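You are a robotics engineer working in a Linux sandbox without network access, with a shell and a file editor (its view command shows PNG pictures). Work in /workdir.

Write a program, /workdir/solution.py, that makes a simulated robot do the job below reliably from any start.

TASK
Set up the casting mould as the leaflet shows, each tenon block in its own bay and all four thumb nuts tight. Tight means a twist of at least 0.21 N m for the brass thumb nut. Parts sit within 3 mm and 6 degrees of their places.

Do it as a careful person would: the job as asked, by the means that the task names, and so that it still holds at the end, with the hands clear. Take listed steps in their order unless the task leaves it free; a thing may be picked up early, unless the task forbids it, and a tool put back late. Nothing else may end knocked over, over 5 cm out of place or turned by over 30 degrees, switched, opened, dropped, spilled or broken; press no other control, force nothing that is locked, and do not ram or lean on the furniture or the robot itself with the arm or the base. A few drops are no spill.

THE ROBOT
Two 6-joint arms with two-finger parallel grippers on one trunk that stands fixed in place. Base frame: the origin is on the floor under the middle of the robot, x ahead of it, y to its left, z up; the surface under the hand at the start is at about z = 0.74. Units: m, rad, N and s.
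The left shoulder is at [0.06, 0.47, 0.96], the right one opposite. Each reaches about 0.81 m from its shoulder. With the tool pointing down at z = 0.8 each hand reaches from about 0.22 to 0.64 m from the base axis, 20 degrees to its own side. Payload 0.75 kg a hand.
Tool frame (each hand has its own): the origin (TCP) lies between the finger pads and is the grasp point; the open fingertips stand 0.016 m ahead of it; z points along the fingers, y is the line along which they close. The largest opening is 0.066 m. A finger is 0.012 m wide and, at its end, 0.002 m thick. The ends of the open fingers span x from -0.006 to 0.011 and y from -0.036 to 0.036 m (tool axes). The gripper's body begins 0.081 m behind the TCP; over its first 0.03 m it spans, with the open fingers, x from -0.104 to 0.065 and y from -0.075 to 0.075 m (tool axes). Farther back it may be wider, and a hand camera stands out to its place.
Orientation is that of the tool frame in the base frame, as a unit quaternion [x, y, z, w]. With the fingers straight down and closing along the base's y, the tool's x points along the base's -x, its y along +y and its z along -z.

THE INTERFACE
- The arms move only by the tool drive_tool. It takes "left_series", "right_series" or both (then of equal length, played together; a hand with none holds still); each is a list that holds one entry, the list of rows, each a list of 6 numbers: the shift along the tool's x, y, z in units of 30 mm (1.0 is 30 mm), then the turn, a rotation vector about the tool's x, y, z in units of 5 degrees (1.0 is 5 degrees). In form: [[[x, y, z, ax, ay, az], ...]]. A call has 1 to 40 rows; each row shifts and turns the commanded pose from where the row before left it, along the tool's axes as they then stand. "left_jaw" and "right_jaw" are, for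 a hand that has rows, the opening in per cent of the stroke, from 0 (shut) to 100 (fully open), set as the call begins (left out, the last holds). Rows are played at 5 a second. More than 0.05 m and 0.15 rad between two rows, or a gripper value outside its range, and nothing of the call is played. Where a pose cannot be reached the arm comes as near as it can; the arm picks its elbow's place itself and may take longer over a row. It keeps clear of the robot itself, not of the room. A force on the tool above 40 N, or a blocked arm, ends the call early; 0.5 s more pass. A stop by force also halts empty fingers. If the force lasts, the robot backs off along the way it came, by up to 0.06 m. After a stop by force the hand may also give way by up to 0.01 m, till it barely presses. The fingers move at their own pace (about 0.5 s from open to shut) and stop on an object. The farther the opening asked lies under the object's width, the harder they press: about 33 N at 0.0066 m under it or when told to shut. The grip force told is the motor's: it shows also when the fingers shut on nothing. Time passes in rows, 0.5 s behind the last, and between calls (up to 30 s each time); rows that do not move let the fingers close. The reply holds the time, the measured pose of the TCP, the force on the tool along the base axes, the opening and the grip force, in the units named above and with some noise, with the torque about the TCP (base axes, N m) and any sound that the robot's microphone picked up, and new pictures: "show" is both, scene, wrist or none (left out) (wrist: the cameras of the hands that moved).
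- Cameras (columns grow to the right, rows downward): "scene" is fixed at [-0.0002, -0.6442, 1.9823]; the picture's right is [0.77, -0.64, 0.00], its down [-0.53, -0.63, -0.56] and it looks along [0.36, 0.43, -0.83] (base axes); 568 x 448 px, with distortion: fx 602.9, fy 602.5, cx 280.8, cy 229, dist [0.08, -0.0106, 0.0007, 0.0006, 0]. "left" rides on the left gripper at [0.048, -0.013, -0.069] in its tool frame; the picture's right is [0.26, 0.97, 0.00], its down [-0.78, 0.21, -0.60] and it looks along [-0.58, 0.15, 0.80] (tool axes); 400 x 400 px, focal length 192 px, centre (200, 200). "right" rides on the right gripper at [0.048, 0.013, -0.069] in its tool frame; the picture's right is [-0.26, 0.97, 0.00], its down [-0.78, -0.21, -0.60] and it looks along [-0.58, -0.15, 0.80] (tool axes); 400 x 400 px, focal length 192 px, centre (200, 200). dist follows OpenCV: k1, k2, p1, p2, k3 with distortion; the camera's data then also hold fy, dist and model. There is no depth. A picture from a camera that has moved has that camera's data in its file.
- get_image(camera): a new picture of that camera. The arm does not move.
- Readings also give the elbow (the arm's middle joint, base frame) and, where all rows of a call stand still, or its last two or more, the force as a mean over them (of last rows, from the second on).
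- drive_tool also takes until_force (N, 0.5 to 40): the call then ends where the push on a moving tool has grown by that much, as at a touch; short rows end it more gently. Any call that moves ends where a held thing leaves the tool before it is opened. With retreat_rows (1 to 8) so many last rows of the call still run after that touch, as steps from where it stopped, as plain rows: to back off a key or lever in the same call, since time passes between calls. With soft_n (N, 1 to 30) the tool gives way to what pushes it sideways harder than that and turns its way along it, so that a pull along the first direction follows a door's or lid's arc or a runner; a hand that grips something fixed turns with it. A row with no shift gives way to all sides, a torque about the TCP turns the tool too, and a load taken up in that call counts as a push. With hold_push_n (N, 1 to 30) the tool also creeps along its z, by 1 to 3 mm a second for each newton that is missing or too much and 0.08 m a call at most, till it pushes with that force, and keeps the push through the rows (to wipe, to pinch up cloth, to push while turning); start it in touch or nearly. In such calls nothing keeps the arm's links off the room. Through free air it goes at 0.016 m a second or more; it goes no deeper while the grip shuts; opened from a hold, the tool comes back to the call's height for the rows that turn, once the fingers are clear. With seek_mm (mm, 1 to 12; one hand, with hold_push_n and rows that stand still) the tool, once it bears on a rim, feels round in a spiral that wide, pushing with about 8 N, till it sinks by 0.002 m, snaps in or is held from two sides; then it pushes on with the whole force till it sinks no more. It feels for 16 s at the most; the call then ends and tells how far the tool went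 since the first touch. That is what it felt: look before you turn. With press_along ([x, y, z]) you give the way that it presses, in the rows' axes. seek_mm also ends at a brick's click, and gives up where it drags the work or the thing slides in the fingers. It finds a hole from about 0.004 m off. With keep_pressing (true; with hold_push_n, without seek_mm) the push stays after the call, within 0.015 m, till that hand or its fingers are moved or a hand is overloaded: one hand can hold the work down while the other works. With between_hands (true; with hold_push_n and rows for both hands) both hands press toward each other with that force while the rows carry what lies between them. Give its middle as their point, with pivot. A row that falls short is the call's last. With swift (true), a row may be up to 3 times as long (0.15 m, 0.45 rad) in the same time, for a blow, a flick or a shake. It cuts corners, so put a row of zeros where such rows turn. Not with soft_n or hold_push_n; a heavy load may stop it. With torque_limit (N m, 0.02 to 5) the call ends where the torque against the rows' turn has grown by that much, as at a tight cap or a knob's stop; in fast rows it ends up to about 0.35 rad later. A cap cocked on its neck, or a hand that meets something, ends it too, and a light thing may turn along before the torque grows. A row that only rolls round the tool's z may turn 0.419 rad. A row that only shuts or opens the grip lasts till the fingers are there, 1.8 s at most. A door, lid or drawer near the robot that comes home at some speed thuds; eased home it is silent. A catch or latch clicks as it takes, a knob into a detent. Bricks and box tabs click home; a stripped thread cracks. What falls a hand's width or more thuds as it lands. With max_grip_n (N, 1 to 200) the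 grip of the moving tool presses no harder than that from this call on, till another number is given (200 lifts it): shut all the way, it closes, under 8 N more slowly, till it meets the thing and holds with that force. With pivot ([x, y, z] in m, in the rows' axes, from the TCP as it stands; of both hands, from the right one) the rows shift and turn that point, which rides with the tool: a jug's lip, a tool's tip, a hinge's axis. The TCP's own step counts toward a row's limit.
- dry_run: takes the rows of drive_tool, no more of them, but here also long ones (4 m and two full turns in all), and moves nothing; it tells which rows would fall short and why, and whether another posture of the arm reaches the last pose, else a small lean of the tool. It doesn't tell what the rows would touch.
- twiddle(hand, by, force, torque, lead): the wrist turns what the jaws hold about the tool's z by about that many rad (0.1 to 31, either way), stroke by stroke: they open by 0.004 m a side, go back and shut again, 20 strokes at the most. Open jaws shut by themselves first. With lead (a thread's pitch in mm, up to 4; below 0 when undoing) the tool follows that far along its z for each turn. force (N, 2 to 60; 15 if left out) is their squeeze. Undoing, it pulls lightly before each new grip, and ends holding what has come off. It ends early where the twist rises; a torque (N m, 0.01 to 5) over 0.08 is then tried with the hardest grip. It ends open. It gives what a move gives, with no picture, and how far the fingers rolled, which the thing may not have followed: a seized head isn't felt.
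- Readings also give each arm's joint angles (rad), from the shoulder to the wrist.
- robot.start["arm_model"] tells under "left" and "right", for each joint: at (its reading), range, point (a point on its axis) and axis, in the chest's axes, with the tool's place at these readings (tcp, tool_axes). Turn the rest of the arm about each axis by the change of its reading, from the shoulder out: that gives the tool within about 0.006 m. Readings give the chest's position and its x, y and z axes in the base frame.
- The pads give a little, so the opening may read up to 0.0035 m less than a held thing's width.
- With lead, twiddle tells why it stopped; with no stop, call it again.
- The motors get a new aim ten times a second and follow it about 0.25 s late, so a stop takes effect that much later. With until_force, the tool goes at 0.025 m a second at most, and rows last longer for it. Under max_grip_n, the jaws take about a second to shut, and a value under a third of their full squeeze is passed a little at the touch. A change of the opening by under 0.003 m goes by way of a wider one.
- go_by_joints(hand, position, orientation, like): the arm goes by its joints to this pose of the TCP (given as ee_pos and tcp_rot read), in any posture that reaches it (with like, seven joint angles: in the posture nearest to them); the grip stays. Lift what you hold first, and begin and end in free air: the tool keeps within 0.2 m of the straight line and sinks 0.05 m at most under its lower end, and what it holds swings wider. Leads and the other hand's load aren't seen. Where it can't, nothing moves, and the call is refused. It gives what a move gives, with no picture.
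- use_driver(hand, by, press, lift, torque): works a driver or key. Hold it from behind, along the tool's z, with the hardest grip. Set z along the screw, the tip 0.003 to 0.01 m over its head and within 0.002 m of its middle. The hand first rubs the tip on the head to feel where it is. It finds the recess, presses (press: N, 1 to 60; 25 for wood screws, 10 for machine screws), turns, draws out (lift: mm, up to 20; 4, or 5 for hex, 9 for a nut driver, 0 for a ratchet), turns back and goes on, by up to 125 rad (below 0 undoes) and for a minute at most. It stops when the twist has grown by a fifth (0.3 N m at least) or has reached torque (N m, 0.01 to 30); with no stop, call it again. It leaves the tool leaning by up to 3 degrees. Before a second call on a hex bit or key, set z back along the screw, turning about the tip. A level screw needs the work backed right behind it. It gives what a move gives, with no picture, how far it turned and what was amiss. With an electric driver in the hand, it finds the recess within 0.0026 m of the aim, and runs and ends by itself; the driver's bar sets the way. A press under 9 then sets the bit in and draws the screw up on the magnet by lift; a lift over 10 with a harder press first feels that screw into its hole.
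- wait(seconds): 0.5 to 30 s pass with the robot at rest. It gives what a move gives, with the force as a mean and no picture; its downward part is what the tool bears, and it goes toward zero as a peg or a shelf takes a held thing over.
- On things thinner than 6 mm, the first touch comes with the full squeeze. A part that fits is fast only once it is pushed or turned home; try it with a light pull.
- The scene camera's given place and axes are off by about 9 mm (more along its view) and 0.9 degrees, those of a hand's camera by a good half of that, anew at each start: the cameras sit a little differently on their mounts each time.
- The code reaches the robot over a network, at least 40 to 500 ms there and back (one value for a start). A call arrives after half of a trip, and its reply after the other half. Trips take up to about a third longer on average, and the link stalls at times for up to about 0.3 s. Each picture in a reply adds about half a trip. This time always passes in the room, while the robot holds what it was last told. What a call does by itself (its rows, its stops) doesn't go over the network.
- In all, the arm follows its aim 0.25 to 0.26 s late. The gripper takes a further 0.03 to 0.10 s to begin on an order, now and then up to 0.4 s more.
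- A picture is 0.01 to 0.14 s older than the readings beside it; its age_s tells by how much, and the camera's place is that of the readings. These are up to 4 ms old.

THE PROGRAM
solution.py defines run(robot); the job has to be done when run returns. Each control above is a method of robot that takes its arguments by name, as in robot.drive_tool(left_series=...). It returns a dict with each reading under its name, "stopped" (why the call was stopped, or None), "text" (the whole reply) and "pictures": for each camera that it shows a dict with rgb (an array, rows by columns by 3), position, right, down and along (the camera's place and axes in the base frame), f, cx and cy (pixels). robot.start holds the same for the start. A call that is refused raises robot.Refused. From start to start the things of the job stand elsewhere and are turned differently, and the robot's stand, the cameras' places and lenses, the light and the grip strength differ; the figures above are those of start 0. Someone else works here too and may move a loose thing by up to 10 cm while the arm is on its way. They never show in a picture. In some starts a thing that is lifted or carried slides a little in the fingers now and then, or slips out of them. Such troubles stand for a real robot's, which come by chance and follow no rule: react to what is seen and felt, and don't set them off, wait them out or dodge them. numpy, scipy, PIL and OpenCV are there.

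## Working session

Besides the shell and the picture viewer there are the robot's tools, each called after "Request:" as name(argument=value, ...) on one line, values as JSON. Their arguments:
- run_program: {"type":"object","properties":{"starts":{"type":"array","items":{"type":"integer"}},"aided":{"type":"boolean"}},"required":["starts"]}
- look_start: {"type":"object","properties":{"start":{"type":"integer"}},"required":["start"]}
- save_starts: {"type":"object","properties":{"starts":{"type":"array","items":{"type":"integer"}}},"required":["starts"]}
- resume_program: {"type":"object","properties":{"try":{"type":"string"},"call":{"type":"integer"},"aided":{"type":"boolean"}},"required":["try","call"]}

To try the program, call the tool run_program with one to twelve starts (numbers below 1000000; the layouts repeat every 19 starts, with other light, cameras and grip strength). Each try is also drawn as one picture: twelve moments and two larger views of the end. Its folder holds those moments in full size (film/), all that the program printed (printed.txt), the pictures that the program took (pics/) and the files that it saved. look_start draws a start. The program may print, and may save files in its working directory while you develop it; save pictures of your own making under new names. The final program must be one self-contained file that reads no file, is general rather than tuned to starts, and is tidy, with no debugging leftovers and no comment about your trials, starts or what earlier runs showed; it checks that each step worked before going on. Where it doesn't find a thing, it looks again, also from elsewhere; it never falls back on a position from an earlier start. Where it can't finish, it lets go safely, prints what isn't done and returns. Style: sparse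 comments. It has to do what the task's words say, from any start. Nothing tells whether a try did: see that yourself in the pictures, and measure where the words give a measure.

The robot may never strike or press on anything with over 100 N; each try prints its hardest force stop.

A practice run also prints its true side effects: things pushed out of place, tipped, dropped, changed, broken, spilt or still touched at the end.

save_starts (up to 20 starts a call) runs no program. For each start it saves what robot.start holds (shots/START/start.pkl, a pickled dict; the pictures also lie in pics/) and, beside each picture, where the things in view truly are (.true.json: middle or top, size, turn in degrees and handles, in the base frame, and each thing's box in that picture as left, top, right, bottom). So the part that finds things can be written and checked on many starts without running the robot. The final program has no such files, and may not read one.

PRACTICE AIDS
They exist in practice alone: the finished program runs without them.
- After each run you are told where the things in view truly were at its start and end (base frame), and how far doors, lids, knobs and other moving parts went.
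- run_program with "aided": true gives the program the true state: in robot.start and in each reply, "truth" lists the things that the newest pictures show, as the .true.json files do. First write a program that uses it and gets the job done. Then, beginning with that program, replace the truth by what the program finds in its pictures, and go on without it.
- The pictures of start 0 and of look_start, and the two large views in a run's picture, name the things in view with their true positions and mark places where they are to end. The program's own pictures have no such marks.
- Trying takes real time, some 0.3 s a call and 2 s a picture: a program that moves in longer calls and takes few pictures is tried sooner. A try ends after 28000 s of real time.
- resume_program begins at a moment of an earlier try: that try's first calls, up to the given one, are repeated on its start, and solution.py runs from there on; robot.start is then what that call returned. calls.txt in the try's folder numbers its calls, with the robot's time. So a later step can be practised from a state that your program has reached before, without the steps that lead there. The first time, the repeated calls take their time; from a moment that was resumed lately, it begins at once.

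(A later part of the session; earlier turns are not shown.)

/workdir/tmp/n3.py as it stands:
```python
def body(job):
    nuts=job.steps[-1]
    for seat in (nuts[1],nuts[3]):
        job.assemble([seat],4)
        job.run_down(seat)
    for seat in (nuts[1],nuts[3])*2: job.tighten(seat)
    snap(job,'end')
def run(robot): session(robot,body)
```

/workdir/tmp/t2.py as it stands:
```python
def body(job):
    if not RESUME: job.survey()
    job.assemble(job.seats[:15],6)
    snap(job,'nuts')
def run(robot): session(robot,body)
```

```bash
cd /workdir; cat src/d_parts.py; cat tmp/z_log.py tmp/t2.py tmp/n3.py tmp/r.py
```

```text
# ---------------------------------------------------------------- the mould and its parts
# The working frame has its origin on the tray under the middle of the base plate as it first lies, with its axes.

TABLE_Z, TRAY_HEIGHT = -12 * MM, 0.752
PLATE_TOP, RECESS_FLOOR, WALL_TOP, STUD_TOP = 22, 17, 64, 100
# Heights of a nut's middle where it rests on the start of the thread, and where it bears on its washer.
NUT_START, NUT_DOWN = 100.3, WALL_TOP + 29
STUDS = [(x, y) for x in (96, -96) for y in (42, -42)]
SLOTS = (69, 23, -23, -69)
RACK_Y, BAY_RACK, END_RACK, BAR_RACK = 255, (-98, -53, -8, 37), (86, 133), (-149, -205)
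LEAFLET_LEAN = rot_y(30 * DEG)


def furniture():
    plate = Shape().span((-112, 112), (-108, 108), (0, PLATE_TOP), 'plate')
    for y in (-83, 83):
        plate.recess((0, y), PLATE_TOP, (167.2, 17.2))
    for x in (-46, 0, 46):
        plate.recess((x, 47), PLATE_TOP, (34, 47))
    studs = [Shape().cylinder(xy, (PLATE_TOP, PLATE_TOP + 4), 15.5, 'steel', 0.4)
             .cylinder(xy, (PLATE_TOP, 76), 7.4, 'shank', 1, (0, 1))
             .cylinder(xy, (76, STUD_TOP - 0.5), 7.4, 'steel', 1, (0, 1)) for xy in STUDS]
    tray = Shape().span((-125, 165.3), (-380, 380), (-12, 0), 'tray')
    tray.span((156.7, 165.3), (-380, 380), (0, 20.2), 'tray')
    clips, rails = Shape(), Shape()
    for x, thickness in [(x, 10) for x in BAY_RACK] + [(x, 16) for x in END_RACK]:
        for side, along in itertools.product((-1, 1), (-55, 55)):
            clips.box((x + side * (thickness / 2 + 3.5), RACK_Y + along, 5), (5, 16, 10), 'tray', 0)
    for x in (-45, 75):
        rails.span((x - 6, x + 6), (-222, -132), (0, 10), 'tray', 0)
    leaflet = Shape().box(LEAFLET_LEAN @ [1, 0, 149], (2, 421, 298), 'paper', 1, LEAFLET_LEAN)
    leaflet.box(LEAFLET_LEAN @ [22, 0, 160], (40, 410, 240), 'paper', 0, LEAFLET_LEAN)
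    leaflet.span((5, 190), (-210, 210), (-5, -1), 'paper', 0)
    table = Shape().span((-420, 400), (-740, 600), (-60, -12), 'table', 0)
    mould = np.eye(4)
    return [Body(shape) for shape in (table, tray, leaflet, clips, rails)] + [Body(shape, mould) for shape in [plate] + studs]


FURNITURE = furniture()
TABLE, TRAY, LEAFLET, CLIPS, RAILS, PLATE, *STUD_BODIES = FURNITURE
LEAFLET.T = pose((0.2, 0, -7 * MM))
LANDMARKS = [TRAY, PLATE] + STUD_BODIES


class Kind:
    """A sort of part. Its x is the long side and its z points up in the mould; sizes are in mm.

    `turns` leave it looking the same, `rests` are the other ways in which it can lie, and a round part has a
    `profile` of radius and height, from the top down."""

    def __init__(self, name, count, hue, size, shape, turns, rests, profile=None):
        self.name, self.count, self.hue, self.shape, self.is_round = name, count, hue, shape, profile is not None
        self.half = np.array(size) * MM / 2
        self.quarter = np.sort(self.half)[1:].prod()
        self.turns, self.rests = [pose(R=R) for R in turns], [np.eye(3)] + rests
        if self.is_round:
            profile = np.array(profile) * MM
            self.skin, self.normals, self.areas = self.round_skin(profile)
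            self.rim = np.array([(r * np.cos(a), r * np.sin(a), z) for a in np.arange(0, 360, 15) * DEG for r, z in profile])
        else:
            self.skin, self.normals, self.areas = self.box_skin()
            self.rim = self.half * np.vstack([np.linspace(CORNERS[i], CORNERS[j], 3 + 20 * (i ^ j == 4))
                                              for i, j in BOX_EDGES])

    def box_skin(self):
        counts = np.round(self.half / (3 * MM)).astype(int).clip(3, 14)
        ticks = [(np.arange(n) + 0.5) / n * 2 - 1 for n in counts]
        rows = []
        for axis, side in itertools.product(range(3), (-1, 1)):
            grid = list(itertools.product(*[[side] if k == axis else ticks[k] for k in range(3)]))
            area = 4 * self.half.prod() / self.half[axis] / len(grid)
            rows += [(self.half * g, side * np.eye(3)[axis], area) for g in grid]
        return [np.array(column) for column in zip(*rows)]

    @staticmethod
    def round_skin(profile):
        line, rows = np.vstack([(0, profile[0, 1]), profile, (0, profile[-1, 1])]), []
        for start, step in zip(line, np.diff(line, axis=0)):
            for share, a in itertools.product((0.3, 0.8) if step[0] > 0 else (0.22, 0.72), np.arange(16) * np.pi / 8):
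                (r, z), out, (dr, dz) = start + share * step, np.array([np.cos(a), np.sin(a), 0]), unit(step)
                rows.append((r * out + z * UP, dr * UP - dz * out, np.pi * r * norm(step) / 16))
        return [np.array(column) for column in zip(*rows)]

    def upright(self, T):
        """The equivalent pose whose z points most nearly up."""
        return max((T @ turn for turn in self.turns), key=lambda U: U[2, 2] + 1e-6 * np.trace(U[:3, :3].T @ T[:3, :3]))

    def nearest(self, T, to):
        """The equivalent pose that is turned least from another."""
        T = max((T @ turn for turn in self.turns), key=lambda U: (U[:3, :3] * to[:3, :3]).sum(0)[2 * self.is_round:].sum())
        if self.is_round:
            between = T[:3, :3].T @ to[:3, :3]
            T = T @ pose(R=rot_z(np.arctan2(between[1, 0] - between[0, 1], between[0, 0] + between[1, 1])))
        return T

    def depth(self, R):
        """How far the part reaches below its middle."""
        return -(R[..., 2, :] @ self.rim.T).min(-1)


def kinds():
    flips, side = [np.eye(3), rot_x(np.pi), rot_y(np.pi), rot_z(np.pi)], rot_x(np.pi / 2)
    blocks = [Kind(f'{colour} tenon block', 1, colour, (45, 32, 32), Shape(3.4).box((0, 0, 0), (43.8, 30.8, 30.8), colour),
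                   flips, [rot_y(np.pi / 2)]) for colour in ('red', 'green', 'blue')]
    end = Shape().span((-83, 83), (-8, 1.6), (-23, 23), 'yellow')
    cuts = [83] + [x + side * 5.5 for x in SLOTS for side in (1, -1)] + [-83]
    for ends in zip(cuts[::2], cuts[1::2]):
        end.span(ends, (1.6, 8), (-23, 23), 'yellow')
    bar = Shape().box((0, 0, 0), (220, 24, 12), 'alu').hole((96, 0), (-6, 6), 8.8).hole((-96, 0), (-6, 6), 8.8)
    washer = Shape().cylinder((0, 0), (-4.5, 4.5), 22, 'red').hole((0, 0), (-4.5, 4.5), 9)
    nut = Shape().cylinder((0, 0), (-2, 8), 30, 'brass').cylinder((0, 0), (-8, -2), 15, 'brass').hole((0, 0), (-8, 8), 8.5)
    return blocks + [
        Kind('end wall', 2, 'gold', (166, 16, 46), end, flips[::2], [side, side.T]),
        Kind('bay wall', 4, 'pale', (161, 10, 42), Shape().box((0, 0, 0), (161, 10, 42), 'white'), flips, [side]),
        Kind('clamp bar', 2, 'pale', (220, 24, 12), bar, flips, [side]),
        Kind('washer', 4, 'red', (22, 22, 9), washer, flips[:2], [side], [(11, 4.5), (11, -4.5)]),
        Kind('thumb nut', 4, 'gold', (30, 30, 16), nut, flips[:1], [side, flips[1], rot_x(39 * DEG)],
             [(15, 8), (15, -2), (7.5, -8)])]


KINDS = kinds()
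*BLOCKS, END_WALL, BAY_WALL, BAR, WASHER, NUT = KINDS


class Part(Body):
    def __init__(self, kind, T):
        super().__init__(kind.shape, T)
        self.kind, self.views, self.fit, self.racked, self.seat = kind, [], 0.0, False, None


def placed(x, y, z, yaw=0):
    return pose(np.array([x, y, z]) * MM, rot_z(yaw * DEG))


class Seat:
    """A part's place in the mould. `entry` is how far above it the part first meets its hole, slot or stud."""

    def __init__(self, kind, place, entry):
        self.kind, self.place, self.entry, self.part = kind, place, entry * MM, None

    @property
    def T(self):
        return PLATE.T @ self.place

    def __str__(self):
        return '{} at ({:.0f}, {:.0f}) mm on the plate'.format(self.kind.name, *self.place[:2, 3] / MM)


def leaflet_steps():
    sunk = PLATE_TOP - RECESS_FLOOR
    return [
        [Seat(kind, placed(x, 47, RECESS_FLOOR + 16, 90), sunk) for kind, x in zip(BLOCKS[::-1], (46, 0, -46))],
        [Seat(END_WALL, placed(0, y, RECESS_FLOOR + 23, yaw), sunk) for y, yaw in ((-83, 0), (83, 180))],
        [Seat(BAY_WALL, placed(x, 0, PLATE_TOP + 21, 90), RECESS_FLOOR + 46 - PLATE_TOP) for x in SLOTS],
        [Seat(BAR, placed(0, y, WALL_TOP + 6), STUD_TOP - WALL_TOP) for y in (42, -42)],
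        [Seat(WASHER, placed(x, y, WALL_TOP + 16.5), STUD_TOP - WALL_TOP - 12) for x, y in STUDS],
        [Seat(NUT, placed(x, y, NUT_START), STUD_TOP + 8 - NUT_START) for x, y in STUDS]]


RACKED = ([(BAY_WALL, placed(x, RACK_Y, 21, 90)) for x in BAY_RACK]
          + [(END_WALL, placed(x, RACK_Y, 23, 90)) for x in END_RACK]
          + [(BAR, placed(15, y, 16)) for y in BAR_RACK])


# The hand behind its fingers: rail, camera, camera housing and wrist, each with its spans in x, y, z and a pitch (mm).
HAND_BOXES = (((-20, 25), (-76, 76), (-111, -81), 11), ((25, 66), (-24, 24), (-91, -69), 7),
              ((-106, -55), (-30, 30), (-150, -97), 17), ((-55, 36), (-36, 36), (-240, -111), 24))
LINK = Shape().span((-50, 50), (-50, 50), (-40, 340), 'black', 0)


def finger_sections(opening):
    """Cross-sections of the finger on the +y side, from its tip back: z, half width, inner y, outer y (mm)."""
    return np.array([(16, 4.8, 0, 2), (-26, 16, 2, 21), (-48, 28, 4, 26), (-81, 22, 6, 26)]) + [0, 0, opening / 2, opening / 2]


def hand_points(opening):
    """Points all over the hand, in the tool frame, for an opening in mm."""
    sections, points = finger_sections(opening), []
    for z in np.r_[16:-10:-2.5, -10:-82:-6]:
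        half, inner, outer = (np.interp(-z, -sections[:, 0], column) for column in sections.T[1:])
        across = np.linspace(-half, half, 5)
        ring = [(x, y) for x in across for y in (inner, outer)] + [(x, (inner + outer) / 2) for x in (-half, half)]
        points += [(2.5 + x, side * y, z) for x, y in ring for side in (-1, 1)]
    for x, y, z, pitch in HAND_BOXES:
        ticks = [np.linspace(*ends, int((ends[1] - ends[0]) / pitch) + 2) for ends in (x, y, z)]
        points += [p for p in itertools.product(*ticks) if p[0] in x or p[1] in y or p[2] in z]
    return np.array(points) * MM


def fingers(opening):
    """The fingers as they hide things from the hand's camera."""
    shape, sections = Shape(), finger_sections(opening)
    for side, k in itertools.product((-1, 1), range(3)):
        shape.hull([(2.5 + x, side * y, z) for z, half, inner, outer in sections[k:k + 2]
                    for x in (-half, half) for y in (inner - 0.3, outer)], 'black')
    return shape



import pickle, time as _t, traceback, functools
np.set_printoptions(suppress=True,linewidth=200,precision=2)
class Tap:
    """dev only: logs every call"""
    def __init__(s,r): s.r=r;s.start=r.start;s.Refused=r.Refused;s.log=[];s.tag='';s.time=0
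    def __getattr__(s,n):
        def f(**k):
            o=getattr(s.r,n)(**k);s.time=o.get('time') or s.time
            c=dict(o)
            if o.get('pictures'): c['pictures']={m:{**{a:b for a,b in p.items() if a!='rgb'},'png':cv2.imencode('.png',p['rgb'])[1]} for m,p in o['pictures'].items()}
            s.log.append((n,k,c,s.tag,[(a.aim.copy(),a.errors.copy()) for a in s.__dict__.get('arms',[])]));return o
        return f
    def save(s,**extra): pickle.dump(dict(log=s.log,start=s.start,**extra),open('log.pkl','wb'))
def pack(v): return dict(png=cv2.imencode('.png',v.rgb.astype(np.uint8))[1],T=v.T,focus=v.focus,centre=v.centre,dist=v.dist,q=getattr(v,'q',None),opening=getattr(v,'opening',None),hand=[h.T for h in v.hand],other=getattr(v,'other',None))
TR=[];LOOKS=[];G={}
def note(*a): TR.append('%d t%.0f '%(len(G['R'].log),G['R'].time)+' '.join(str(x) for x in a))
def mm(x,n=1): return (np.asarray(x)*1e3).round(n).tolist()
def gp(A,B): g=gap(A,B);return '%s%s'%(mm(g[:3]),(g[3:]/DEG).round(1).tolist())
def hook(cls,name,before=None,after=None):
    f=getattr(cls,name)
    def g(s,*a,**k):
        if before: before(s,*a,**k)
        r=f(s,*a,**k)
        if after: after(s,r,*a,**k)
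        return r
    setattr(cls,name,g)
def _look(job,V,*arms):
    arm=arms[0];h=arm.held;n=len(LOOKS)
    for v,a in zip(V,arms):
        v.other=job.other(a).opening;H=[b.held for b in job.arms if b.held]
        LOOKS.append(dict(call=len(G['R'].log),view=pack(v),arm=a.name,leaflet=LEAFLET.T,plate=PLATE.T.copy(),parts=[(KINDS.index(p.kind),p.T,p.seat is not None) for p in job.world.parts],held=(KINDS.index(H[0].kind),H[0].T) if H else None,tool=a.tool(),grip=a.grip))
    dr=[norm(a.tool()[:3,3]-(inv(a.drift)@a.tool())[:3,3]) for a in arms]
    note(' look#%d'%n,'cam',np.round(G['cam'][-len(arms):],2).tolist(),'dr',mm(dr),'pl',mm(PLATE.T[:2,3])+[round(float(yaw_of(PLATE.T)/DEG),1)],*(('held'+G['J'],gp(G.get('grip',arm.grip),arm.grip),'at',mm(h.T[:3,3]),'w%.1f'%arm.opening) if h else ()))
hook(Job,'look',lambda j,a,*b:G.update(grip=a.grip),_look)
hook(Arm,'place_view',after=lambda s,r,*a:G.setdefault('cam',[]).append(r[1]))
hook(Arm,'miss',after=lambda s,r,*a:G.setdefault('m',[]).append(float(round(r*1e3,1))))
hook(Arm,'land',lambda s,*a,**k:G.update(m=[]),lambda s,r,*a,**k:note(' land',G['m']))
hook(Job,'peck',after=lambda s,r,arm,seat,mouth,k:note('  peck',k%4,gp(mouth,arm.tool()@arm.grip)))
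hook(Job,'slide_in',lambda s,arm,seat,*a:note('  sunk',mm(s.sunk(arm,seat))),lambda s,r,arm,seat,*a:r and note('  in',mm(s.sunk(arm,seat))))
hook(Job,'follow_slots',after=lambda s,r,seat,v:note('  slots',mm(seat.T[:2,3]),'%.2f'%(yaw_of(seat.T)/DEG-90),[gp(e.T,e.part.T) for e in s.steps[1]]))
hook(Job,'check_seat',after=lambda s,r,seat,*a:(seat.part and G.get('insp')) or note(' SEATED' if seat.part else ' NOT SEATED',seat,G.pop('J',''),'' if seat.part else gp(seat.T,seat.kind.nearest(a[0].T,seat.T))+' fit%.2f'%a[0].fit))
hook(Job,'search',lambda s,k:note('search',k.name),lambda s,r,k:note(' searched',[(mm(p.T[:3,3],0),round(tilt_of(p.T)/DEG),round(p.fit,2)) for p in s.world.loose(k)]))
hook(World,'judge',after=lambda s,r,p,v,f,T:G.update(J='%s%s'%(np.round(f,2).tolist(),r.round(2).tolist())))
hook(Job,'recover',lambda s:note('recover'))
hook(Job,'watch',after=lambda s,r,arm,sights,*p:note(' watch',len(r),mm(r[-1].camera(r[-1].q)[0][:3,3],0)))
hook(Job,'fill',lambda s,seat:snap(s,str(seat)))
def _choose(j,r,seat):
    p,part=r;note('plan',seat.kind.name,mm(part.T[:3,3],0),'tilt%.0f'%(tilt_of(part.T)/DEG),p.arm.name,'c%.1f'%p.cost,'lean%.0f'%np.degrees(np.arccos(min(1,-p.tool[2,2]))),mm(apply(inv(part.T)@p.tool,PINCH),0),'direct' if p.direct else 'stop')
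hook(Job,'choose',after=_choose)
hook(World,'confirm',lambda s,p,v:G.update(T=p.T),lambda s,r,p,v:note(' confirm',r,'fit%.2f'%p.fit,gp(G['T'],p.kind.nearest(p.T,G['T']))))
hook(Job,'take',after=lambda s,r,plan,part:note(' taken',gp(inv(plan.tool)@G['pT'],plan.arm.grip)),before=lambda s,plan,part:G.update(pT=part.T))
hook(Job,'insert',lambda s,arm,seat:note('insert',seat))
hook(Job,'put_down',lambda s,*a:note('put down'))
_T0=Trouble.__init__
def _tr(s,*a): _T0(s,*a);note('TROUBLE',*[str(x).replace('stopped: stopped','stopped').replace('the force on the tool passed its limit at','FORCE')[:80] for x in a])
Trouble.__init__=_tr
SNAPS={};RESUME=None
def pk(p): return dict(kind=KINDS.index(p.kind),**{k:v for k,v in p.__dict__.items() if k not in('kind','shape','views','seat')})
< truncated lines 258-310 >
...q8qxnQSIqD5KWzw4BFhtt7ufpGvEms7p+a7Z80/ue37o0GJ5xQBB14lOb1MGS/iNxycTxQwPoBldb1Ze7ezG9dUatt35uItIrTaY3ag5iy+IkFxREhI6+54LlVXU5OiMnUEq92ftluD+hfh/LQpuXozFxwbsmDJYF5FrUI8Ncll8bA/bGo6gHypyTuanziC8F3CEy0iB8L0ot21vWSfyDvr+gHrvINe7xZkzqWQD6oSqfbilVo5TWEUK8F524gjMp11C+jJBvTOQc5KyZ7xOiKL7W5/uyVtTiLyFdRTCfMHQVw3qaUJu8IjiYYlDq3/44YC+4NO2h2PAsWnnOu62DqA584wnRXICvNDjIdijfmB3g6XC1afHwHXB2C3juwdX/w6X3aXZDB0ZWOu8Zta1J40Arb4c1Ew3DGwIxVtvVQqw9CQBCaGno4Dz1NX61uc5WGpWU5pdAwZSR9dlaQ9FYqcsPFPXFBEg7wAda/L4EOB5l5T7orwB456beLK085+0TMCIRvQplr2omkWjeJc8HaHQohy88FYePZDdG9jHuIA3C76ULVeVIq6+zXO/YjWOH4Rc2e3SHQFUAZTr7ZXXF6mMqE6whp1EDjN6wu3OmlNXv+HUD3c9OkxpUUmodwRyyr2ZehtmddGAeEVtx21zyFvNr+usN8kRnfG8N99aTiNq0Hc71LsDuVvvNu4LK9uIbum34ktYG4czu5jmIlq0RB3MZ+NK+mZCvY99JLdNxyjqqb0Y6pX3tWhndCHuBuv4DvM1QN+/eoGQU//kl8tfzLpqy3SdNL2uNjsJRASfWPEJN4Llvl3grOgSeCz+pVBfaQJLVU9gmjTtBZOGpyVP7F5ctWVahHpVbj0qwsbk4p8sf/8M5h7dvv5JcxR8aKTsXxb/jtk+7l/WKxwBL6uuSEQmFmNcF5bRbJav4HbTsbGTBa+wnN4JDjD8DTxhiUsLkBsFKlmXfSPoMrGnXnF6Kf/mOQEb713n7Xkghrp9F35QpTeHhx36YLfxP64ZzD+cKmMdxvUadMfdS3kJgcm027q7J/EnlSQnwKdlXKzMi67lN7zPljGLfN9I751kRodGF8nYI2Lt+Nlmd0VmFlrUBerdgdyUUHYBt74heoEjyWl3KDva3fNUWZlOlrjpsKzxqqgXaYG+dlDvLOQyK0JAfocwqjUn3qgq2YHXRal1sq6rxl1gvlzo2wX1TkHOnGvPDP/ejWgwY8LbWGsc3wbreArzSUFfLagXCjmNok+/foYsrnotU12INa/TngYencIG43R1QDHaKsWs8xfI1atjiGqbwPa+wzTUfHqB38YyJy/N1R8sPKafE97EVI799Lp4dzsrBjKN+O4qtoyAdYYnn3cjVdikR7HDZ/sRME8nqRHUUoTRljHfU9pfAYK9K13vHE3DjpxPP1X06ysY9JYBxZTR35f6xnKvizOwA5rPS4+j/+bREnX5W+pHDFH7NRy+J66wEKMrB+570CAou60ffdyW31OlfdLtscJ2wkVW6kjKW17iNuSk7zNF3VHnRddofT7lSEeLaht4nZ2JYUInqVUMtmva8PuCIwfvydOh01CPAXJ0n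Hwfv9Xoo5r1Le8OqXKimKDd2NKyPHHm11rrSNV6hAX6ikC9A5D7XOo8Ta0VRZcqhhhlg7rw7yvAJECdmdCH+WqgbzXUW4DcHZetb0QebkZfN1ikV5YTyC1YRwLMpw99y6CeA+TCv58VfrdNcNUpwzlXL2SjPgz2il7ZWXqnC/hI5xS8UV0Coe+lvkuqzGC3GHXa77D0gEuMD9kue42vevlbO8ok7sz/BctSy/o1dX8EO7Tna1WNXTlQuL9RbttwPNZyVe66QN8I9lo0LkOtsQRYFBBNYox5IN//nOjx0QLs0uEt9EjlF8xZLvxNyOZvmODJ9A2WxAgmdeAV0jH4T97J5u1dM3k8zxD1qhsOd428g1/rbEmqPsJJ5F18runOPYY8Yf4my5ClSBigy0ua75kI7wSS47pg0RtMT4/Grjng3ZBRhPzUrorZl1qJqD2mRXrGMhAVTs7Wl5MEchLqbWYnuedvqt8qJligs1oJg5XnN6Cyx65vMTWRInojPjVUq9MQX6GvqAapNw05A9pTWkKvGNDQW5YB203H8aNWBaXMEtP433w9QaSvGtRLgJyiZfr9cyzCaJrLnuR3S8PIGVhHPweZbxn6qkC9e5DT+JI5ssN99d/+Sgdo38yTnQCzCy6Wsd5jQD1L8r1OXg+wovfU/640hDVUGBBNchOA3aVkyOb64qotI52uPlWeV4h5P7ywifnMCOYkOnKG2lEBGHY93cG55Q22D7nq1ZAzgl3Kebdot7UU3Lp6S7NUtAio6NBl3rN/DoQn4ix5nUqx98t891aSSjGBF1HLny1GMEutcA5Xw5J/0TIaj+SGKDq6aIH9cPeKdis+NVluwnZDHnVW8g4Zth7F4zUkDlXvUSRkQke1PtLO4ZkOJFfRpTRMjeFEr9XOqeSZ3Ubupcqcj/o0h3Tqvvn5UaEIRx+m8S2vjCA1UM84gORoxq/7e5/9vTENMHZ5iE4jA6YKL3dYyxLNT467j4lMIPegbxLUuwE5EzuaTXeBMCrn3brb4yWBe2ZY9b2n5yEiYD4bPdK3E+rtgVyc6LsXr41FUDPBV76JGvmIBKzjJszXC32vQb0TkOvP/vZSTIRv1SmjcplP6trGcfC9g5rVONwD3Kc1H22hHwdlwWI2az8/BryLkc8EdsyAL9ziC/uerP7bX3FGMU2llhFs+txJ6sa5EmAXaPJlcCEP+CrNgrXbv2Ji3+wNQzorQN+7tg2VjX2Au2IkhV+nA2QFmAoMgQzsSdIoq886X1C64am+SW8HGNilmmVQ2Y8JdptzqWv9ky9KnYmS3jqabIz6SLGllzi249SKWcpTXyU0Dnzdb7+/G0k8UtqlRlEgDA6Z65Up9uLcMiR3IKt3ZP0HFnSTw3xaxZUpZFG1aZ7n5STCUunGfSmiADd8dztkmbYD+Qb1dtiT3MTUuRQeGg30M9NMwuRcP75GucnV++smImOBRkexOBEXgL41aqReFOTmjzlfCG+mRYV46K7HL39ENnHS78h+8hHPhPnMm0jffiVS7+t6kitK3OG1gZ4bNTxaj8o7fEbsYR0pmWS+kQnSN4WL1PuhS3JLacO98UarP1nNUe75k1+zPcDAOKZpqq0HKPG8V1YVHQVL5tmfPATKwd5XZlcObZsE6WbS39J39a7aMhx3vW3lU4ew8V89Ki0L1aB2ees5rV01wMdZikfdIBFTqFVRfFDdBKbddDu1L7QCBSOTZwYefeDpeUTNh5PA5ofFkLW570Bpvmr+tP4AOEPJ0hJcaMeYvG76K974J1PmucWllxrHjqGt+d56Ogov8aed7owjfmP4bBqha2kxhdcSybl1MQqEDK+BuI2mKBFeSXIfH5oY83vyoOc+3370pLESuf3Choi+wYJy8shuKV1XiqQm5Tdmv+pCJLtIvYJckns9oPuuZckMBT0O/pdoJFFkQbjgXqIo8TWi1yvl/CLSA31PQD11yDGwqendjBRG6ffw5ueta8ddWH8WyqqM4W0wXzwv6ftXjw5y6JyTBVPbZvTo1vj7o09pUHlYx2WYrxL6ekI9Y8hFiYGH5/LZV50ys5lqfMVs3aCJMTMz9HM1COtPpo8cmPtfzX15OFVd2L45YyjNEUWlMmdqsPZOOYYyVDSQIR1ThjKFZqHSUYhI3iZFZEhURPY5CCXz1GSe51kk+W1nL/IO3+v9vqs/fqfrqn32utd938+znrX2PlMLRH8MDi4qqwV8JQmfHj5qASdoTGbaid/nLJn6ayFHWSK6sVzu1MTGjiqMc6zfSYMzBoi983gSzhOJuQvtXMh5NRFbid5epbOuDCRGTFCNnXuAlFjlse9puZjh/ArNgPQqjMnRsooPX3cWdSjvu21ahpl9O5q34uxv+R3TLW2Zw6P3dqOqfnp7uHup1AGFT7lK/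iPU1YKn3v/xqAbJe5PaEOUpQ9sjHlnYVyJK07tB4Iq+7Fqkw8+H7j47vM/eqwtxXlfjS9vIhEa4tejsZ3qPPy960G5XhVRAPk2IS7oT6TqupIv26/txFVI2oJwiP0nlCQtpAWV76i7WjVDXQl0nyPcN4qy0LLg06xejO4MrIvXe9FMDeD0sznu2UN9Bf9+g7nzIpwpxCaJs7quZV6AsKYF2l9ZxobowDkvo7yLUvQX5Jl4RuFix2sjM7XP/52IFHGY+vMNNYD2/XMqS/gbA81Py2U/OMaCSW//ZkrcMS9Fq8G83bAPdsRIM5xvm3iW2eayhPtuoCJS4P45DBeuBJONbQKlrB1cOvNJpIz/HhrafOt/a1QN2iZX6eOS8w/jcLlTzOGRjF+VGVip+zcN47bilL5QngXLVRfWXdnQAg1x+MT2hBkz7x9pd5+//ls+YzvB8fz24RhgdrznIalHDh34jlwYuO7cOjbs5aHJFtxVJ/8IVu1yan8ZQkKPVMN6LsNcSOK6dCze/1JRHt91zrXN8J0fbwyG7OMJ8FXoF2aG/X74f8Ze7S6nYy4YOQT5BiNMmVVh8stdFj+7v5CwLF6W5HPShnLuxnubNfHzl4j0/qeFQ1xDymUGc+8TpRQkCHKj9Jo4ki4w+hKPhKelpXi+SAf0NQ92TkM8J4moL6n3013OgXSLGzAayr6nTcURAfwFQlxHyrVtN4PLj40TLT9TMeWG6Kb3JJudDF9ArLaoP5ewBrY8UBW6NdwCG2jtXLRaXYln7KVepCQMgaCmDcody75wlE3X89cIezyLgyzZUfyGxDtT7L0x8vqYDXPDxD/Pd8hJTXZxxxg1/0R1UotnV556PcfeYt6PRWVjRhYuyqZfvYvPEba0FTFNAi1HMknW2HYC64qv55/f1WF3y7osaZ37LJ9lRgwl/KEn1IZdbRlW45F8jeYMMWb3JXGiVYJDpy+wCanzn9apLYW1Ua56xJp39+cj6VgIXl9V/uFyXG818EVia7POTquz9+p4r8yhyTmt8fd3hRmSfD/eH02drkVzIR4E4TteUVD/XbWiK1Kl9l95y0GIcvciW0YtpLkOxVgvj66ktUFcD8j2DOEvLxs2Tn8cQw1fIUtN9nUhgVaryxKkcJBH6uw514yGfEcSxr1H9kD5vEMlPjrEaCE5CjsM4lkJ/vlDXAvLlQFzPe1pk5/Z3c5bMFYbl/Wx9XcCZe8uYUHQXeLKp2yA4uAVQTgvHyIiVYOHi/FXybsOA3YPJ4VBy99wbC78ZGHbPKwJMe5fsNblfB1Lr6iYPiXeAjZ1Lxa+6vsQseMiHd37qAc/ff9wWRsnHCstGLi8azcJuWD66d+tuOLbViPf6Ca0U8P5MRUSaSwc4V8m4heNNPXZgh2XKvLrf8hnTOoeo9HdjW1DbW3tk/C9xol5tYZ8dERU0eC0Hg6jND8Quj/l17Q5xmmf9Tf3Mi6OIHcQ9CZsnM/p9JRqr3nfludgC2oimUGPLcm70+JCKLFtAAfLAKOiWyhUG9Brki4O4Nx+VnH4qaaEuu96sWfOMnWb6sgQJey9Dy7aen/D0+zdqANTtgXxOEFfKKt+8MWo56kJqPVQQXowgfJF6sY0MtBPQXyjUNYN807ieVb0XbKjL0SBB+VHecX/qdBxR0N+07g7IFwZxguvXpG9T4JjzwjS2bYnfTZ1y8O6zTgtLYC3IlDGe/JY5Djj3KGYuu+cPKKSvi23udAPhxLssVcJWc97LWGfQMOv2CKxl4cci8Kgd+BgPHgpb3giq41duXimbjA25bbMrGOsFgUzzVTa9vwdSnO8uSf0RAqQih27dbK7EzJesfdzAJQU6gjzijwg1grvZ+k6botux/t7yvYdCsd9RMhrtJ2i3z29CHzYmpwewcaNLGNXUd/VtRy+nq530kR9Bri4UL8iKF6F9G6rm3/W+jHoJ4vIZduWMi5qg8u6uRnxrJWj8Z6LOeDFLo+bVj3ULHH9QuYJLz2BUZlQM8u2AODfUH5C26KGDb1xY3OPeI5mTb8bVVsjRunaW77h/p586rcsL+ZZkEDgtzgbKqCkT2t524/xjpw6qwO3vCpJR+UgQ9HcI6uZCvl6I+1hVO4KcXIzq30l6v8ytDJmAcXBAf41QdwHk04G4D9urbSZuNc+5ylzqPf5VrrcHxG620Din1giWvXZ1s/L6DjavnxeybNALxPE0Ck9GdAHjZuuS7s/9c64ygWJdWttOfwZiDXydBeqt4PHLiovjF+tB8TAaGfCwAKt302fME+kGb/JE7YZ1K7AJ/YcMD+2KsKMmQsveCKdimpxIU4GSHYiR4u/xlW4ETfvG233utGMTXQ0l26RTfkfJlF7e1C5boIMuNA79vG59Qsbk7vKIuC8kNEHIh391Kyfaq/ik8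jgvH01lp7asemU7NXyZwUkO8YSMbaimQ2FayZuI9TmhIadyVHa2NJ30SL6XIav4c8GBlrSMc4JRbs1qZ1VGIB+XQD7lEY77cnAwKq9DF12jppT4sZuZljtKWqaaLUNbz8RvPmr/BXkOdTukWK+cwfnWQ9wjy/RW07FJ5K4iN39RLwPqd4vpSOS8PmoH9Ff3MGrzOlz3HeR7AHFaCkd/xikKoo4srmMLjn6kIjCOFw5bhQdwf5ugri/ks4Y4towkq4V5bXOWTPUW1l5t8SbQ0vG8JutZE4iKivij6UI/iDzK3qso/QkoC9DSt3u0A+TKPG53xtE5V5ks8a370rK6sY+ON3VWJlRg4by7Xz8XygQuIrKKG+MiAE9OuUL+whBAFn0x7IBWgGPHPVLyN/WAA2v7764oycTe31glXOpchbnJmuXt3tgFbEJsXRXUyzDOyMnlDw8U/I6SGY5xT37Rvhu1C03etXLRD+oQbX1l7oUt6DWHL70LHrCjHlLeDcNS0rSfzaSYAD5R2kmIO6EjertCjB+1CSvcoTafGxUfNQ1f4DcPHahr2sSztAF5wv0iQWVVPvID8jlBXERoxO2qxaqoQtrxJrKYKGrdi724L7KEpvzd6VhYBT/tHtTdCPlkIC7vPdNN58MCaNfeUI/H2aXUj3H3OnkSB6jnoD+eekLXDvIx7yNwJYY99pNrF6GyAmISnGZs6A8YRwj0Jwl1ayGfAsQ928ViU8A/97fy+I2VefnMW4DEsmV2uu3dgLe0f/fyzW1gJFQokEWRAtKSw25/H+0A20Xr62qHQucsGVmf/tfe+dUYSbjZ1Nm+EnguEbcxYOwAb70+s6vPDwYDJk25ic2dgMEtIc5xNARk264c4dGrBePR3+zm573AThYdsnL1ygLrrePNB4e7AZUqvyYTKccS7uukJUX/lq9YJaiin1O09qLxZ/3vWs6boCZnajkiXKroXfaKZ6Z/jFBVlscUNL6VoZ3lDba0V+OmLYK4bWwaBhoLeNGSzpb3qjsmkG8bv+YWu/9AlleVd69itUAS/R57+Op0Ifcg35IuAtdX7Op9x1gfNXBcZTVYtxgt8Qo3evxQnGZfeLFi4bt2xAPqXoF8GhDXLv8wN/PJcvT6BVNDm6QgZKDoa7HhcQ6aOPSnkknoFkA+ubMEbntsQ1TO1UUo0+lJLlndRsQWxvES+tOEuu2QbxHEsW2p/JnVKTBnyZgbeK1m3toCBOXb7vj49YDI3Wr8jGZdYN2iexszxAKB7qHJ78E3mkBvXqaVavbcJQMaefR2f6zG+pCrH5n2l4NaJnWV88c7wOr1QyaWDCGAW2ZNsOeHTpBaauyTNHkZ4zYIftT7rBZEi9TdChZ4iT02FFpQZPwWrA8y2SZ9oAdUv9kitkunBKtZwaGeL/jmd5SM4roJT94aPdQjJiVXckMX1XPCUFiesgW1GA2+Z3WvHjk+UaK9tHwTrbeojkuRyko7GUvgonatMUjP4EAlQtJsA9mqEKc7TXE60QOI6vN0xc/jD6kdi65FNwk1I2GQb34ggRPskZd4eekIyrPbA3l7nBlNm2cetnzlJprkQ+Vs/sFixAjqqoYTfPMhrvlwM08y23JUihKI3q28SV3iyt7k+I6Jdhj6k4a69ZAv3JfAbT4+sewSDx+6/BBf9Sb9KmQYxjEsQPhbC3VXQb5FEBfHpbuUT3DujYU31k4emDRpAUiy4PtVMV3g3JPS3YqbOoAwo2b0uvDrwLty7Vc7rA3svm8gebrw1pwlI/jUpYLEVoMZrk0UGTQuBx3uoZqHjDrAVe9zuw6eDQbZQT8sMrI6gRhvNBpTcx57L0Gb31BcC97USX3pSHiBbQw0TBlf8Bb0scgGJOjjL8Zve/d3nCjBpCWMldosf8sn2Rpqq++24yUz/KRzHZc4A01tW4W+sdEutPl+9KvT2qPU3tHY82rCsjQzJb5tL4/x0D5EE7gTCODcbMyLpm5esnjlG0bURMrCmtdnAplH8jqmU3kfiR6QbDQU6kYOQD5FiPvwzUpTtmIv+mGe1TMl9yXo++u9sn+c2UDT1Nuz7uBYE1IDdb0hXwnESXQFaCAZy1DJ+Hs5k43Z1OrSlZvFRLloDGOEv1IdQrcc8jlDnLCfUf3C2EVogI9ZntWaJsQNxvEW+tsOdT9BvlCIe10a8/6l7dyfMQ2vZC9Z+a0eaFV/4+A6XQkGFnl05GozIBXmIjXj2jVYCkNS/OmadlATXq4f0zj3lx+8zzdMXlTqBuBo2sG4LW/BaNMj0bzyKnCALFL02ArDIjeERt4I+wTOvH7ATlGrx16tEY9dkNSKeT23XShuXYp1RsvXH2FJBtcy8mzcrDqAY+Fg/I/meqzpRmOib+pv+YHtW999a3hfm6Inyvh3pL+qoxZd9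Nmn8IyJNuEfj7EuvY+U8ZGGuMY30gqW6FpGBy9FXSDu3ffHOop6mmjJVqWTr5RItCSvDour/mtQRc0uzD2zG+mjGBuWbetBSiBfAcRxrVTe1OW1E+UayW6n7RShLZU4XLilrY76tvFZm/qHHmoE1H0B+XggTlKio5Vl6QRSZzkgaGqZjaj06zuN7MhDSqA/Jai7AvK1Q5zf0S3jP1q/IQYK5yXUHRupFTCObuivDOoqQz4U4q6ZGoRd8GuZ8/a3n6L1bTSyFzQ//WYpdr4LWPj9PHTteRe4UXsm0co5AgTbYD/OH+gDLI/OOis+fDXnKoPxnzQu+NmCqYWcWXRd6yuoLxcUtJSoB+duCFwS2JiJvbxT0SbA2wL8Bp7+IXSqErDGXig6SmoCx1heBxjpXMNC0zxuZpx5Bay0Py77at0B7m+MFJ9XVo/Jez7XQ5kyf0fJjEZ59jwuPYK2XcvUzF7aSH112jHycJwg6k2tRO7tbKF6vt6VtCZIkhbt6nr76rtVtJ83CNyXLtkkWSoP6l6tfW3IAH8lM6woddd+ALGpDnlgrNFM3XsmSXRdWzeSBvnOQVxM2YUs2xV6aJiWUdJ5RSF04MeA8/5zjLRBNxFram0TdQzqWkO+mxD3VmTl9SYNDvT68wXKEVoDVPcV+YE5qjlUf+gP+Uro1kC+yxB36LK/xbtUPrTgSmjb62ODSBiMwxn6E3UndIUhXxPENdUt1ZngZpv7XiZq+VfHhF5QzrQ1zWxxJ9j6XUE7Ub0deMr232WUewww5smHCvkDICmxbeys34u5P8m+vuIP65oWrDBrVGNX8VcgfNpHzF2kHljLnFbyNM/ExLQsvx8QbwGJIb1nBHdWgvSDlb75Sk0gTT9fV6HNF3v8dj5537pUcERm+7c3uh3gQb8OI0NvPearKt6QqPJbPslWl+bu4Z23H3VrWR/jrN5M1XiTIzHIyoH6MtRy25TXU33yRCyPWEjQUPHmvGTh1TSbZgJnxPyHZPfjhegaw3SHkHvMKMeGhxteGzOi2rdXcItvL6EGdFie8OkdQMQgnwjE5fmYnNP+poF+03B9du72crRMA/X5cEecdqlHQ3ZhfAdyAuoyQb5RiAvOW2mo7ceHPur5wFwxOURtuv5z+3jylxl/n6FuIeR7AHGSQkkyxSKCqJpF28EE/xFEGcbhC/35QN1qyHcA4tKLBRxupHPCkgmuWUHk9F9+z+/bJm6mnQy+qa3YhWhXgVh7EU/FNQzI5LjAlTH3YHC5pJzX4E0bGCvcuaL0TuKcV6h4+x+1Fw+WgHnGJ1kPvmwD3p3OTkvMG4D7hUjR9JMZmOk799QjBT3gp17Gj7dMH7AssrQsm1s2JufAsUD10Vds68mj5UrWR4HNrYbnA4saQbhn2yHrhHZspWDfMur4b/mwyfvtfDHRtvI3EasNC6nqBSoTCzIr2TyoKgwHWuX/CH+oEigcH5h6yDPD2PqIgt35QJVUSnMOlVSgYpr19eyt3oOoe/jXUm2JPSjflXrNYC4p9Nv3/fpqTxloB4ovHzU+yo3e3fl5OBLnc4U49smMMT5rFI03S/vhPCqCzs/hWC2RN0TVDChZ3GvOiO7SzG6u/uOhysBlgi8F4qIufRIUcWBGtbrt/fvmlVOVJTYceadcjxxKqtPzxv11QV1uyLcP4hh3ICNbZCoQs4ftp72y6qmHP4YkC+Jx2EF/+6HudshnDnEbPw/4BNR0z3mFinYOU9io0Q041tQaMhV0AUGHrTJjLR1gPPzquw5HP2BgQg67cncERIne76jSCpizZKp2ftK97dqAXfoolckw1gT4l36xdJOpBddUWWNFLGlY9tEQ9sbVHSBcp3GI90Y1OCUTMToiUgn23xpaLvMzEdvhn2W1W/sQ0LsGhmJWNYKmIiVumSft2NZQwNZD+S2vtlP2FrbnpxqhAkIhOzQKXiJUTsGrh0XZaCZLfpDreDqpFs+S05NPSdA46vcbsTxioWlwEbjx85qOAiuZUVbXw+khirnUCodXGZ8dShDGta8mjRYFIMrlQ8GRvaVIKuRDXQgcu6vFk2JbA/QETeV7TuQA8iKu1FGzeDVNhSuqLvrHCBWDupgtwWcEcQN7KRIO4QJozUn/xUNZw9Qv/TLygWPfqcehv83bCN1kyFcGcTd61632KxFEy5keO5kndCNCMI7QEsKfPNRtgHxFENdfXRfDGDH3GzSPJKzO3jbsBstuX3kj9KgT+A7Nf5HD3QpsBN+uuC1PAYnr0D1fVo8Br05ZqQ1LKHOWzDZjbsPDQQ1Y9eSgZEtrE1hbqHPv2dJaoMiZNv70Gg2b8Kk2zeXpAFTdGAej99UgtD0sa1S+Epi8+lSxX+g5tupqxI4Rwx3ggYV8jvmKRrC8UPKi+dN27F3jujtpe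b/lizOll5VI20sMUOezuw5w336O7IlTUVWMX0iLuZQhn+PXTDW7VJ163VqGVmXae2mMj4k2eYbA+Y0tnK/Hwox+GZNHRmzzqWuZ7/0QnPyIaO6OWGxkb0Atk74Uh34oR+piCb7dwwTuy7kdNbF+uqi4EG+uayg7asjuQdqcI0kT3b7qj4qyNuphqPuYgeCbxnkENaqofBVAo1VEjSTr26n6l1u01+iy0Uyhv1NDD+m6xpBvGneLV/dO5nwRdGx0l3jz1lbkA4yjTJLwtxXq6kG+aZzwaoOWxazzp/fLstFj/ffNXdS6nupfYK3DVkVond6a1InpP9ceeaHkgNVs8Tfc32oFokhXY9Tx86ShuuHLrHUgJxLzZ935MH16sJq0XScuqJoAk4InUW/ZjgPGT5+y+yZ7MYqiMrBN+2/bUNkcnMPkl9xTL3xxk577zLrUcDNqnzO/uuxRxKgpXqn8qDUwq5Iqnjr/SoGTEceBzdzHYtnM1QHDbp7SlMOrsKScswkhfipYXlrD02daasCjz0xjEjep+/yRiYav338zaYKbtDGbcvrXDbJsyFNNcfhJGwv8iISgcvSHjeU/xjU9ayU9GqrLD3WDwyM3yWGbO8Beandy1sMWoHBlg6WtVADIPnZZ7rv0GGCr9EqqAv6EC/t/pWyQuZnxSbUbqGd7v3gW3Am4qwxGPq9oBfonc+OKhf3BU/bSQqZFYyAs6lkwG0MgQenyr5QXaO95yKaP/roNFvb83mBhrN30FkQzO0jR735tzuCUV23O/isxw1B4yqi6JaBKUM5+0DiHMRzvXbJ/01FwQaJ1pwfJGjDUlGdLbLAEB3O9gkSzjhJevXBKLSYbb/wfbRcyhdXJ2czROehs0HrKPCdnhxMnyMeCtCkszmQ356CDhUwMDM7WduQtwtKS0py2ZAtnEzLZ5ISD0xZhQ2lJOTnFzZvwFhlpGflNwjKS0jLKMkcIlLP5CRNHB2c6TFpajt46BZWWVtgkLDH1rzxEnnK0dnI2sXBwNMdVDPEmuSmcIh01jXF2cDzpQibIZIn+dGHpabmpreJM6Bux0Z0qKMw6DalnArBxsLZ3Fjazt7QlE2Eoy8pPkckpytI5p7zKKCsQbmWnnskr01uUZaEa2faowyl6Vxl5JTpQTk5BeQopK6OMe6ZvK/anRNH5JKbw9EzIKilNo34lSmJGTxqmaFaqCPDfcqUAHeOHyjOMs5IlQzDITieLQPw1W/JKsxtm5Ys4+7eEKSnTR135V742yyrMHMvL0ZuVlH5l4le+5GTk6JbklGSU6AnbLHeE09yK7OQsjCfL2tnawZ5wTqR/KgA8NAVp2WmUmRvdhOGvLMHojmwiam0mhb/OzViTPnIkCC9tvKCDSNNLE4VrVlkHHQlaTwIVISMbbVorSCB1vNX2muotEujT3log/+QgmcI9u7oJtNVN53Sbc99xEEFIAm7wDObsUU+KFzhNpvD9tdTpXbEyYpEjgRYL+oOE1REcZOiKGEtCJ4ggI2GP4AHwmqbn/cskCCKBZ82m6FXF3bObCOFfgfP/bToQQt23px5hJFBV+Gnx5Y1MMz1IYHB18RQvCZge3VPaH/2DBMbcyicGX6rhvU5EVHFuP0mmzJojBF/2HsYtgRGseF5vvGW56DBFc2mBfYifLp7O2VOFQJc777s+uMeGhGVNJ6fPZWRCZFKSTOH505QhUjhjZDr72N+zz/+32UP0bYQKM/FhXR+mHgUzxmbn32s6/0F/yz/fX+fV1AB83Fm8MHrDn9r+OgIL/j7BCK2uaYk8GMyvIRihj4DirDOj9zJc85KV8V56nd5CKXvx4pk17whCauGJLePnAkjYRwfrnZZKgvgYNO77VvhpCZky/8/Tj47/Rb5coaFzpaoECfSkDh9KKj6Lj++viTiFpdPPJH8DhE8TkOnN02dncH9qnhH7pQpxZDKFw8zRzsTO4RjZln6JYpkqLvoRkxmcf93BF9lEq6Xwcq1U8jmkOTy7XAWtcgJH2kjAxIVvj76gNV6upxYsT361Ce9ly+OwX+s5fv1zxBNPno6Eyu6wM0D8ij8JgQd0h9gEZ/H2sOAdOCNlM+1JrNE/+yaCfVCbqnRnL34Lw/75gobFaRPyv/Hu3W8acyyLhDCG5IyXOlX+D1jc5YmpGpnJd3wKfahJoEaAXikk7Ml9f4k6nhXkf27+s8M5mrOPmF8hByXg8/XpPf0729lJoPh8fuAW8VyiuaTpG3nC9wsJ5LTIjN73l8Sbr6niYyBGNFdg6lNofPE8yIfPzQG8me7sJGye5kxNKj7j9aKaBLJSKefWi3LhQbKYuVnP1NTfqwLrm+2ynd7LjQQadyn1bq58MFdN/TnGf++NTZ+dwWF2Z+lx/Q+9sSOzm69suC2dwdNNwq4Wz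jNxKBUmgd5JSfW2KCE8RjYnW+tjxMy5SjzIFGZ8RYNXnuml9zWTi5gaZyQ+VjsO95iv8sUngrODg63J7FmHQVYSOBleh6+Rq0nAJy00t8ETJWw4sqYzRthLzaiTAPRDxOiDL+3cGq9nzs7wkcku01uj4hPNZgEHfe8cfHmZWorG8IHPuxv69Yvi+9mLUmluin8Fbletj80v5XUuvihF2EsmZuOrd5c+6bDMowyyjQDB8//xLLMR/GVxZpJgv6YYsRaT/7n5n6fY/9BMm1qxlt/Hl2P6xW4xCZQK6biafIwnmuGMIWEf3nn34Qs2Punoaxyc3uW36MNMwjI/0xdlvFnW7MyKz3qwmbi64ldQ9rCpMsJn9PfYT20qO/AI1/6K8F+WXXrW2qa6HO4hgaapWmcm/a8m2By9QdNqK47y4KUk0FZ22PvyzZo/L2Czew9n3jASnyksovnywYZl5I3lJMz3uO6zgdNJs0rXRoqIcHpy2chMl2+54zPh7DuReFqkugwqip6SQCJRo2QbuV9ZmZlUmDV5Y1mW2UIS8H7h1JFk+YCQtpm+lM3goAeiGWL/yZmLiwuFxdzMzol++WJ1Mifbk+mH7DOX3r+/0mMmXuktbRWMalOXLMKkN0QvLN7Zhn04r46dFZyAW1ATk/V/7p2W4sfWt7gFDE2Uu7WvbZ3ZLpbem+WYw6l/k7ZJd765lKUO2+8sGjLpX4PdErnucnIF8dMxCquZrYO95b/0rnxrt/nCqzpwMVj1mm1rLfje3UlVXtNC9Ga0CCIhnlX0uzAKk7kb/uwkhX4Hhj9zx5/Z3qf7pDBZTD3zLCeesRzDb+T+QZOV0Fx/WiCeVO+RDB5YJnU4vfDGcl9Pxa8GzGT18fypgj+Fz0rcXFDYHM2OWZvhB6xmlmQTJ/wOLu65xHwDlmUUZkfLo/+gxoT/Yb4cZMVHYXKRCbp6hTjPTGE8E6Stra05tQM2/S8tBlzmqio3w6zHlLKLjRJedv+1ANo+xX43sisBai8H8UGkYcc3joRU3+z/jwVAlE0xwIdgPLq/BxxUTs5zzbiB/acC8HRSCxphawelDibzCpe9w0SeOVoFdDeA/1YAPkpTJdAAdlo79Hm/y8Y8csW3BOa3E29yuHNMvddjOTi7AqwZ4JjTK2D62cyoPJm6q+iPsbnM8U/vjMBBsbmOt/5jzvn+FzlfNWRrcDa+FKCeDbmhaS9B0umBZ7rH/2vO+ellV4yZNhev/jLWA5axGMyXeO4H/lPOD3RJpa3jbQccK+4ai+fnAfqot//XnPOGyz1MVmwAU2uEkmU2YNp4efGnwv97zuErzv9jzl1cJP8fquefog=='))
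```

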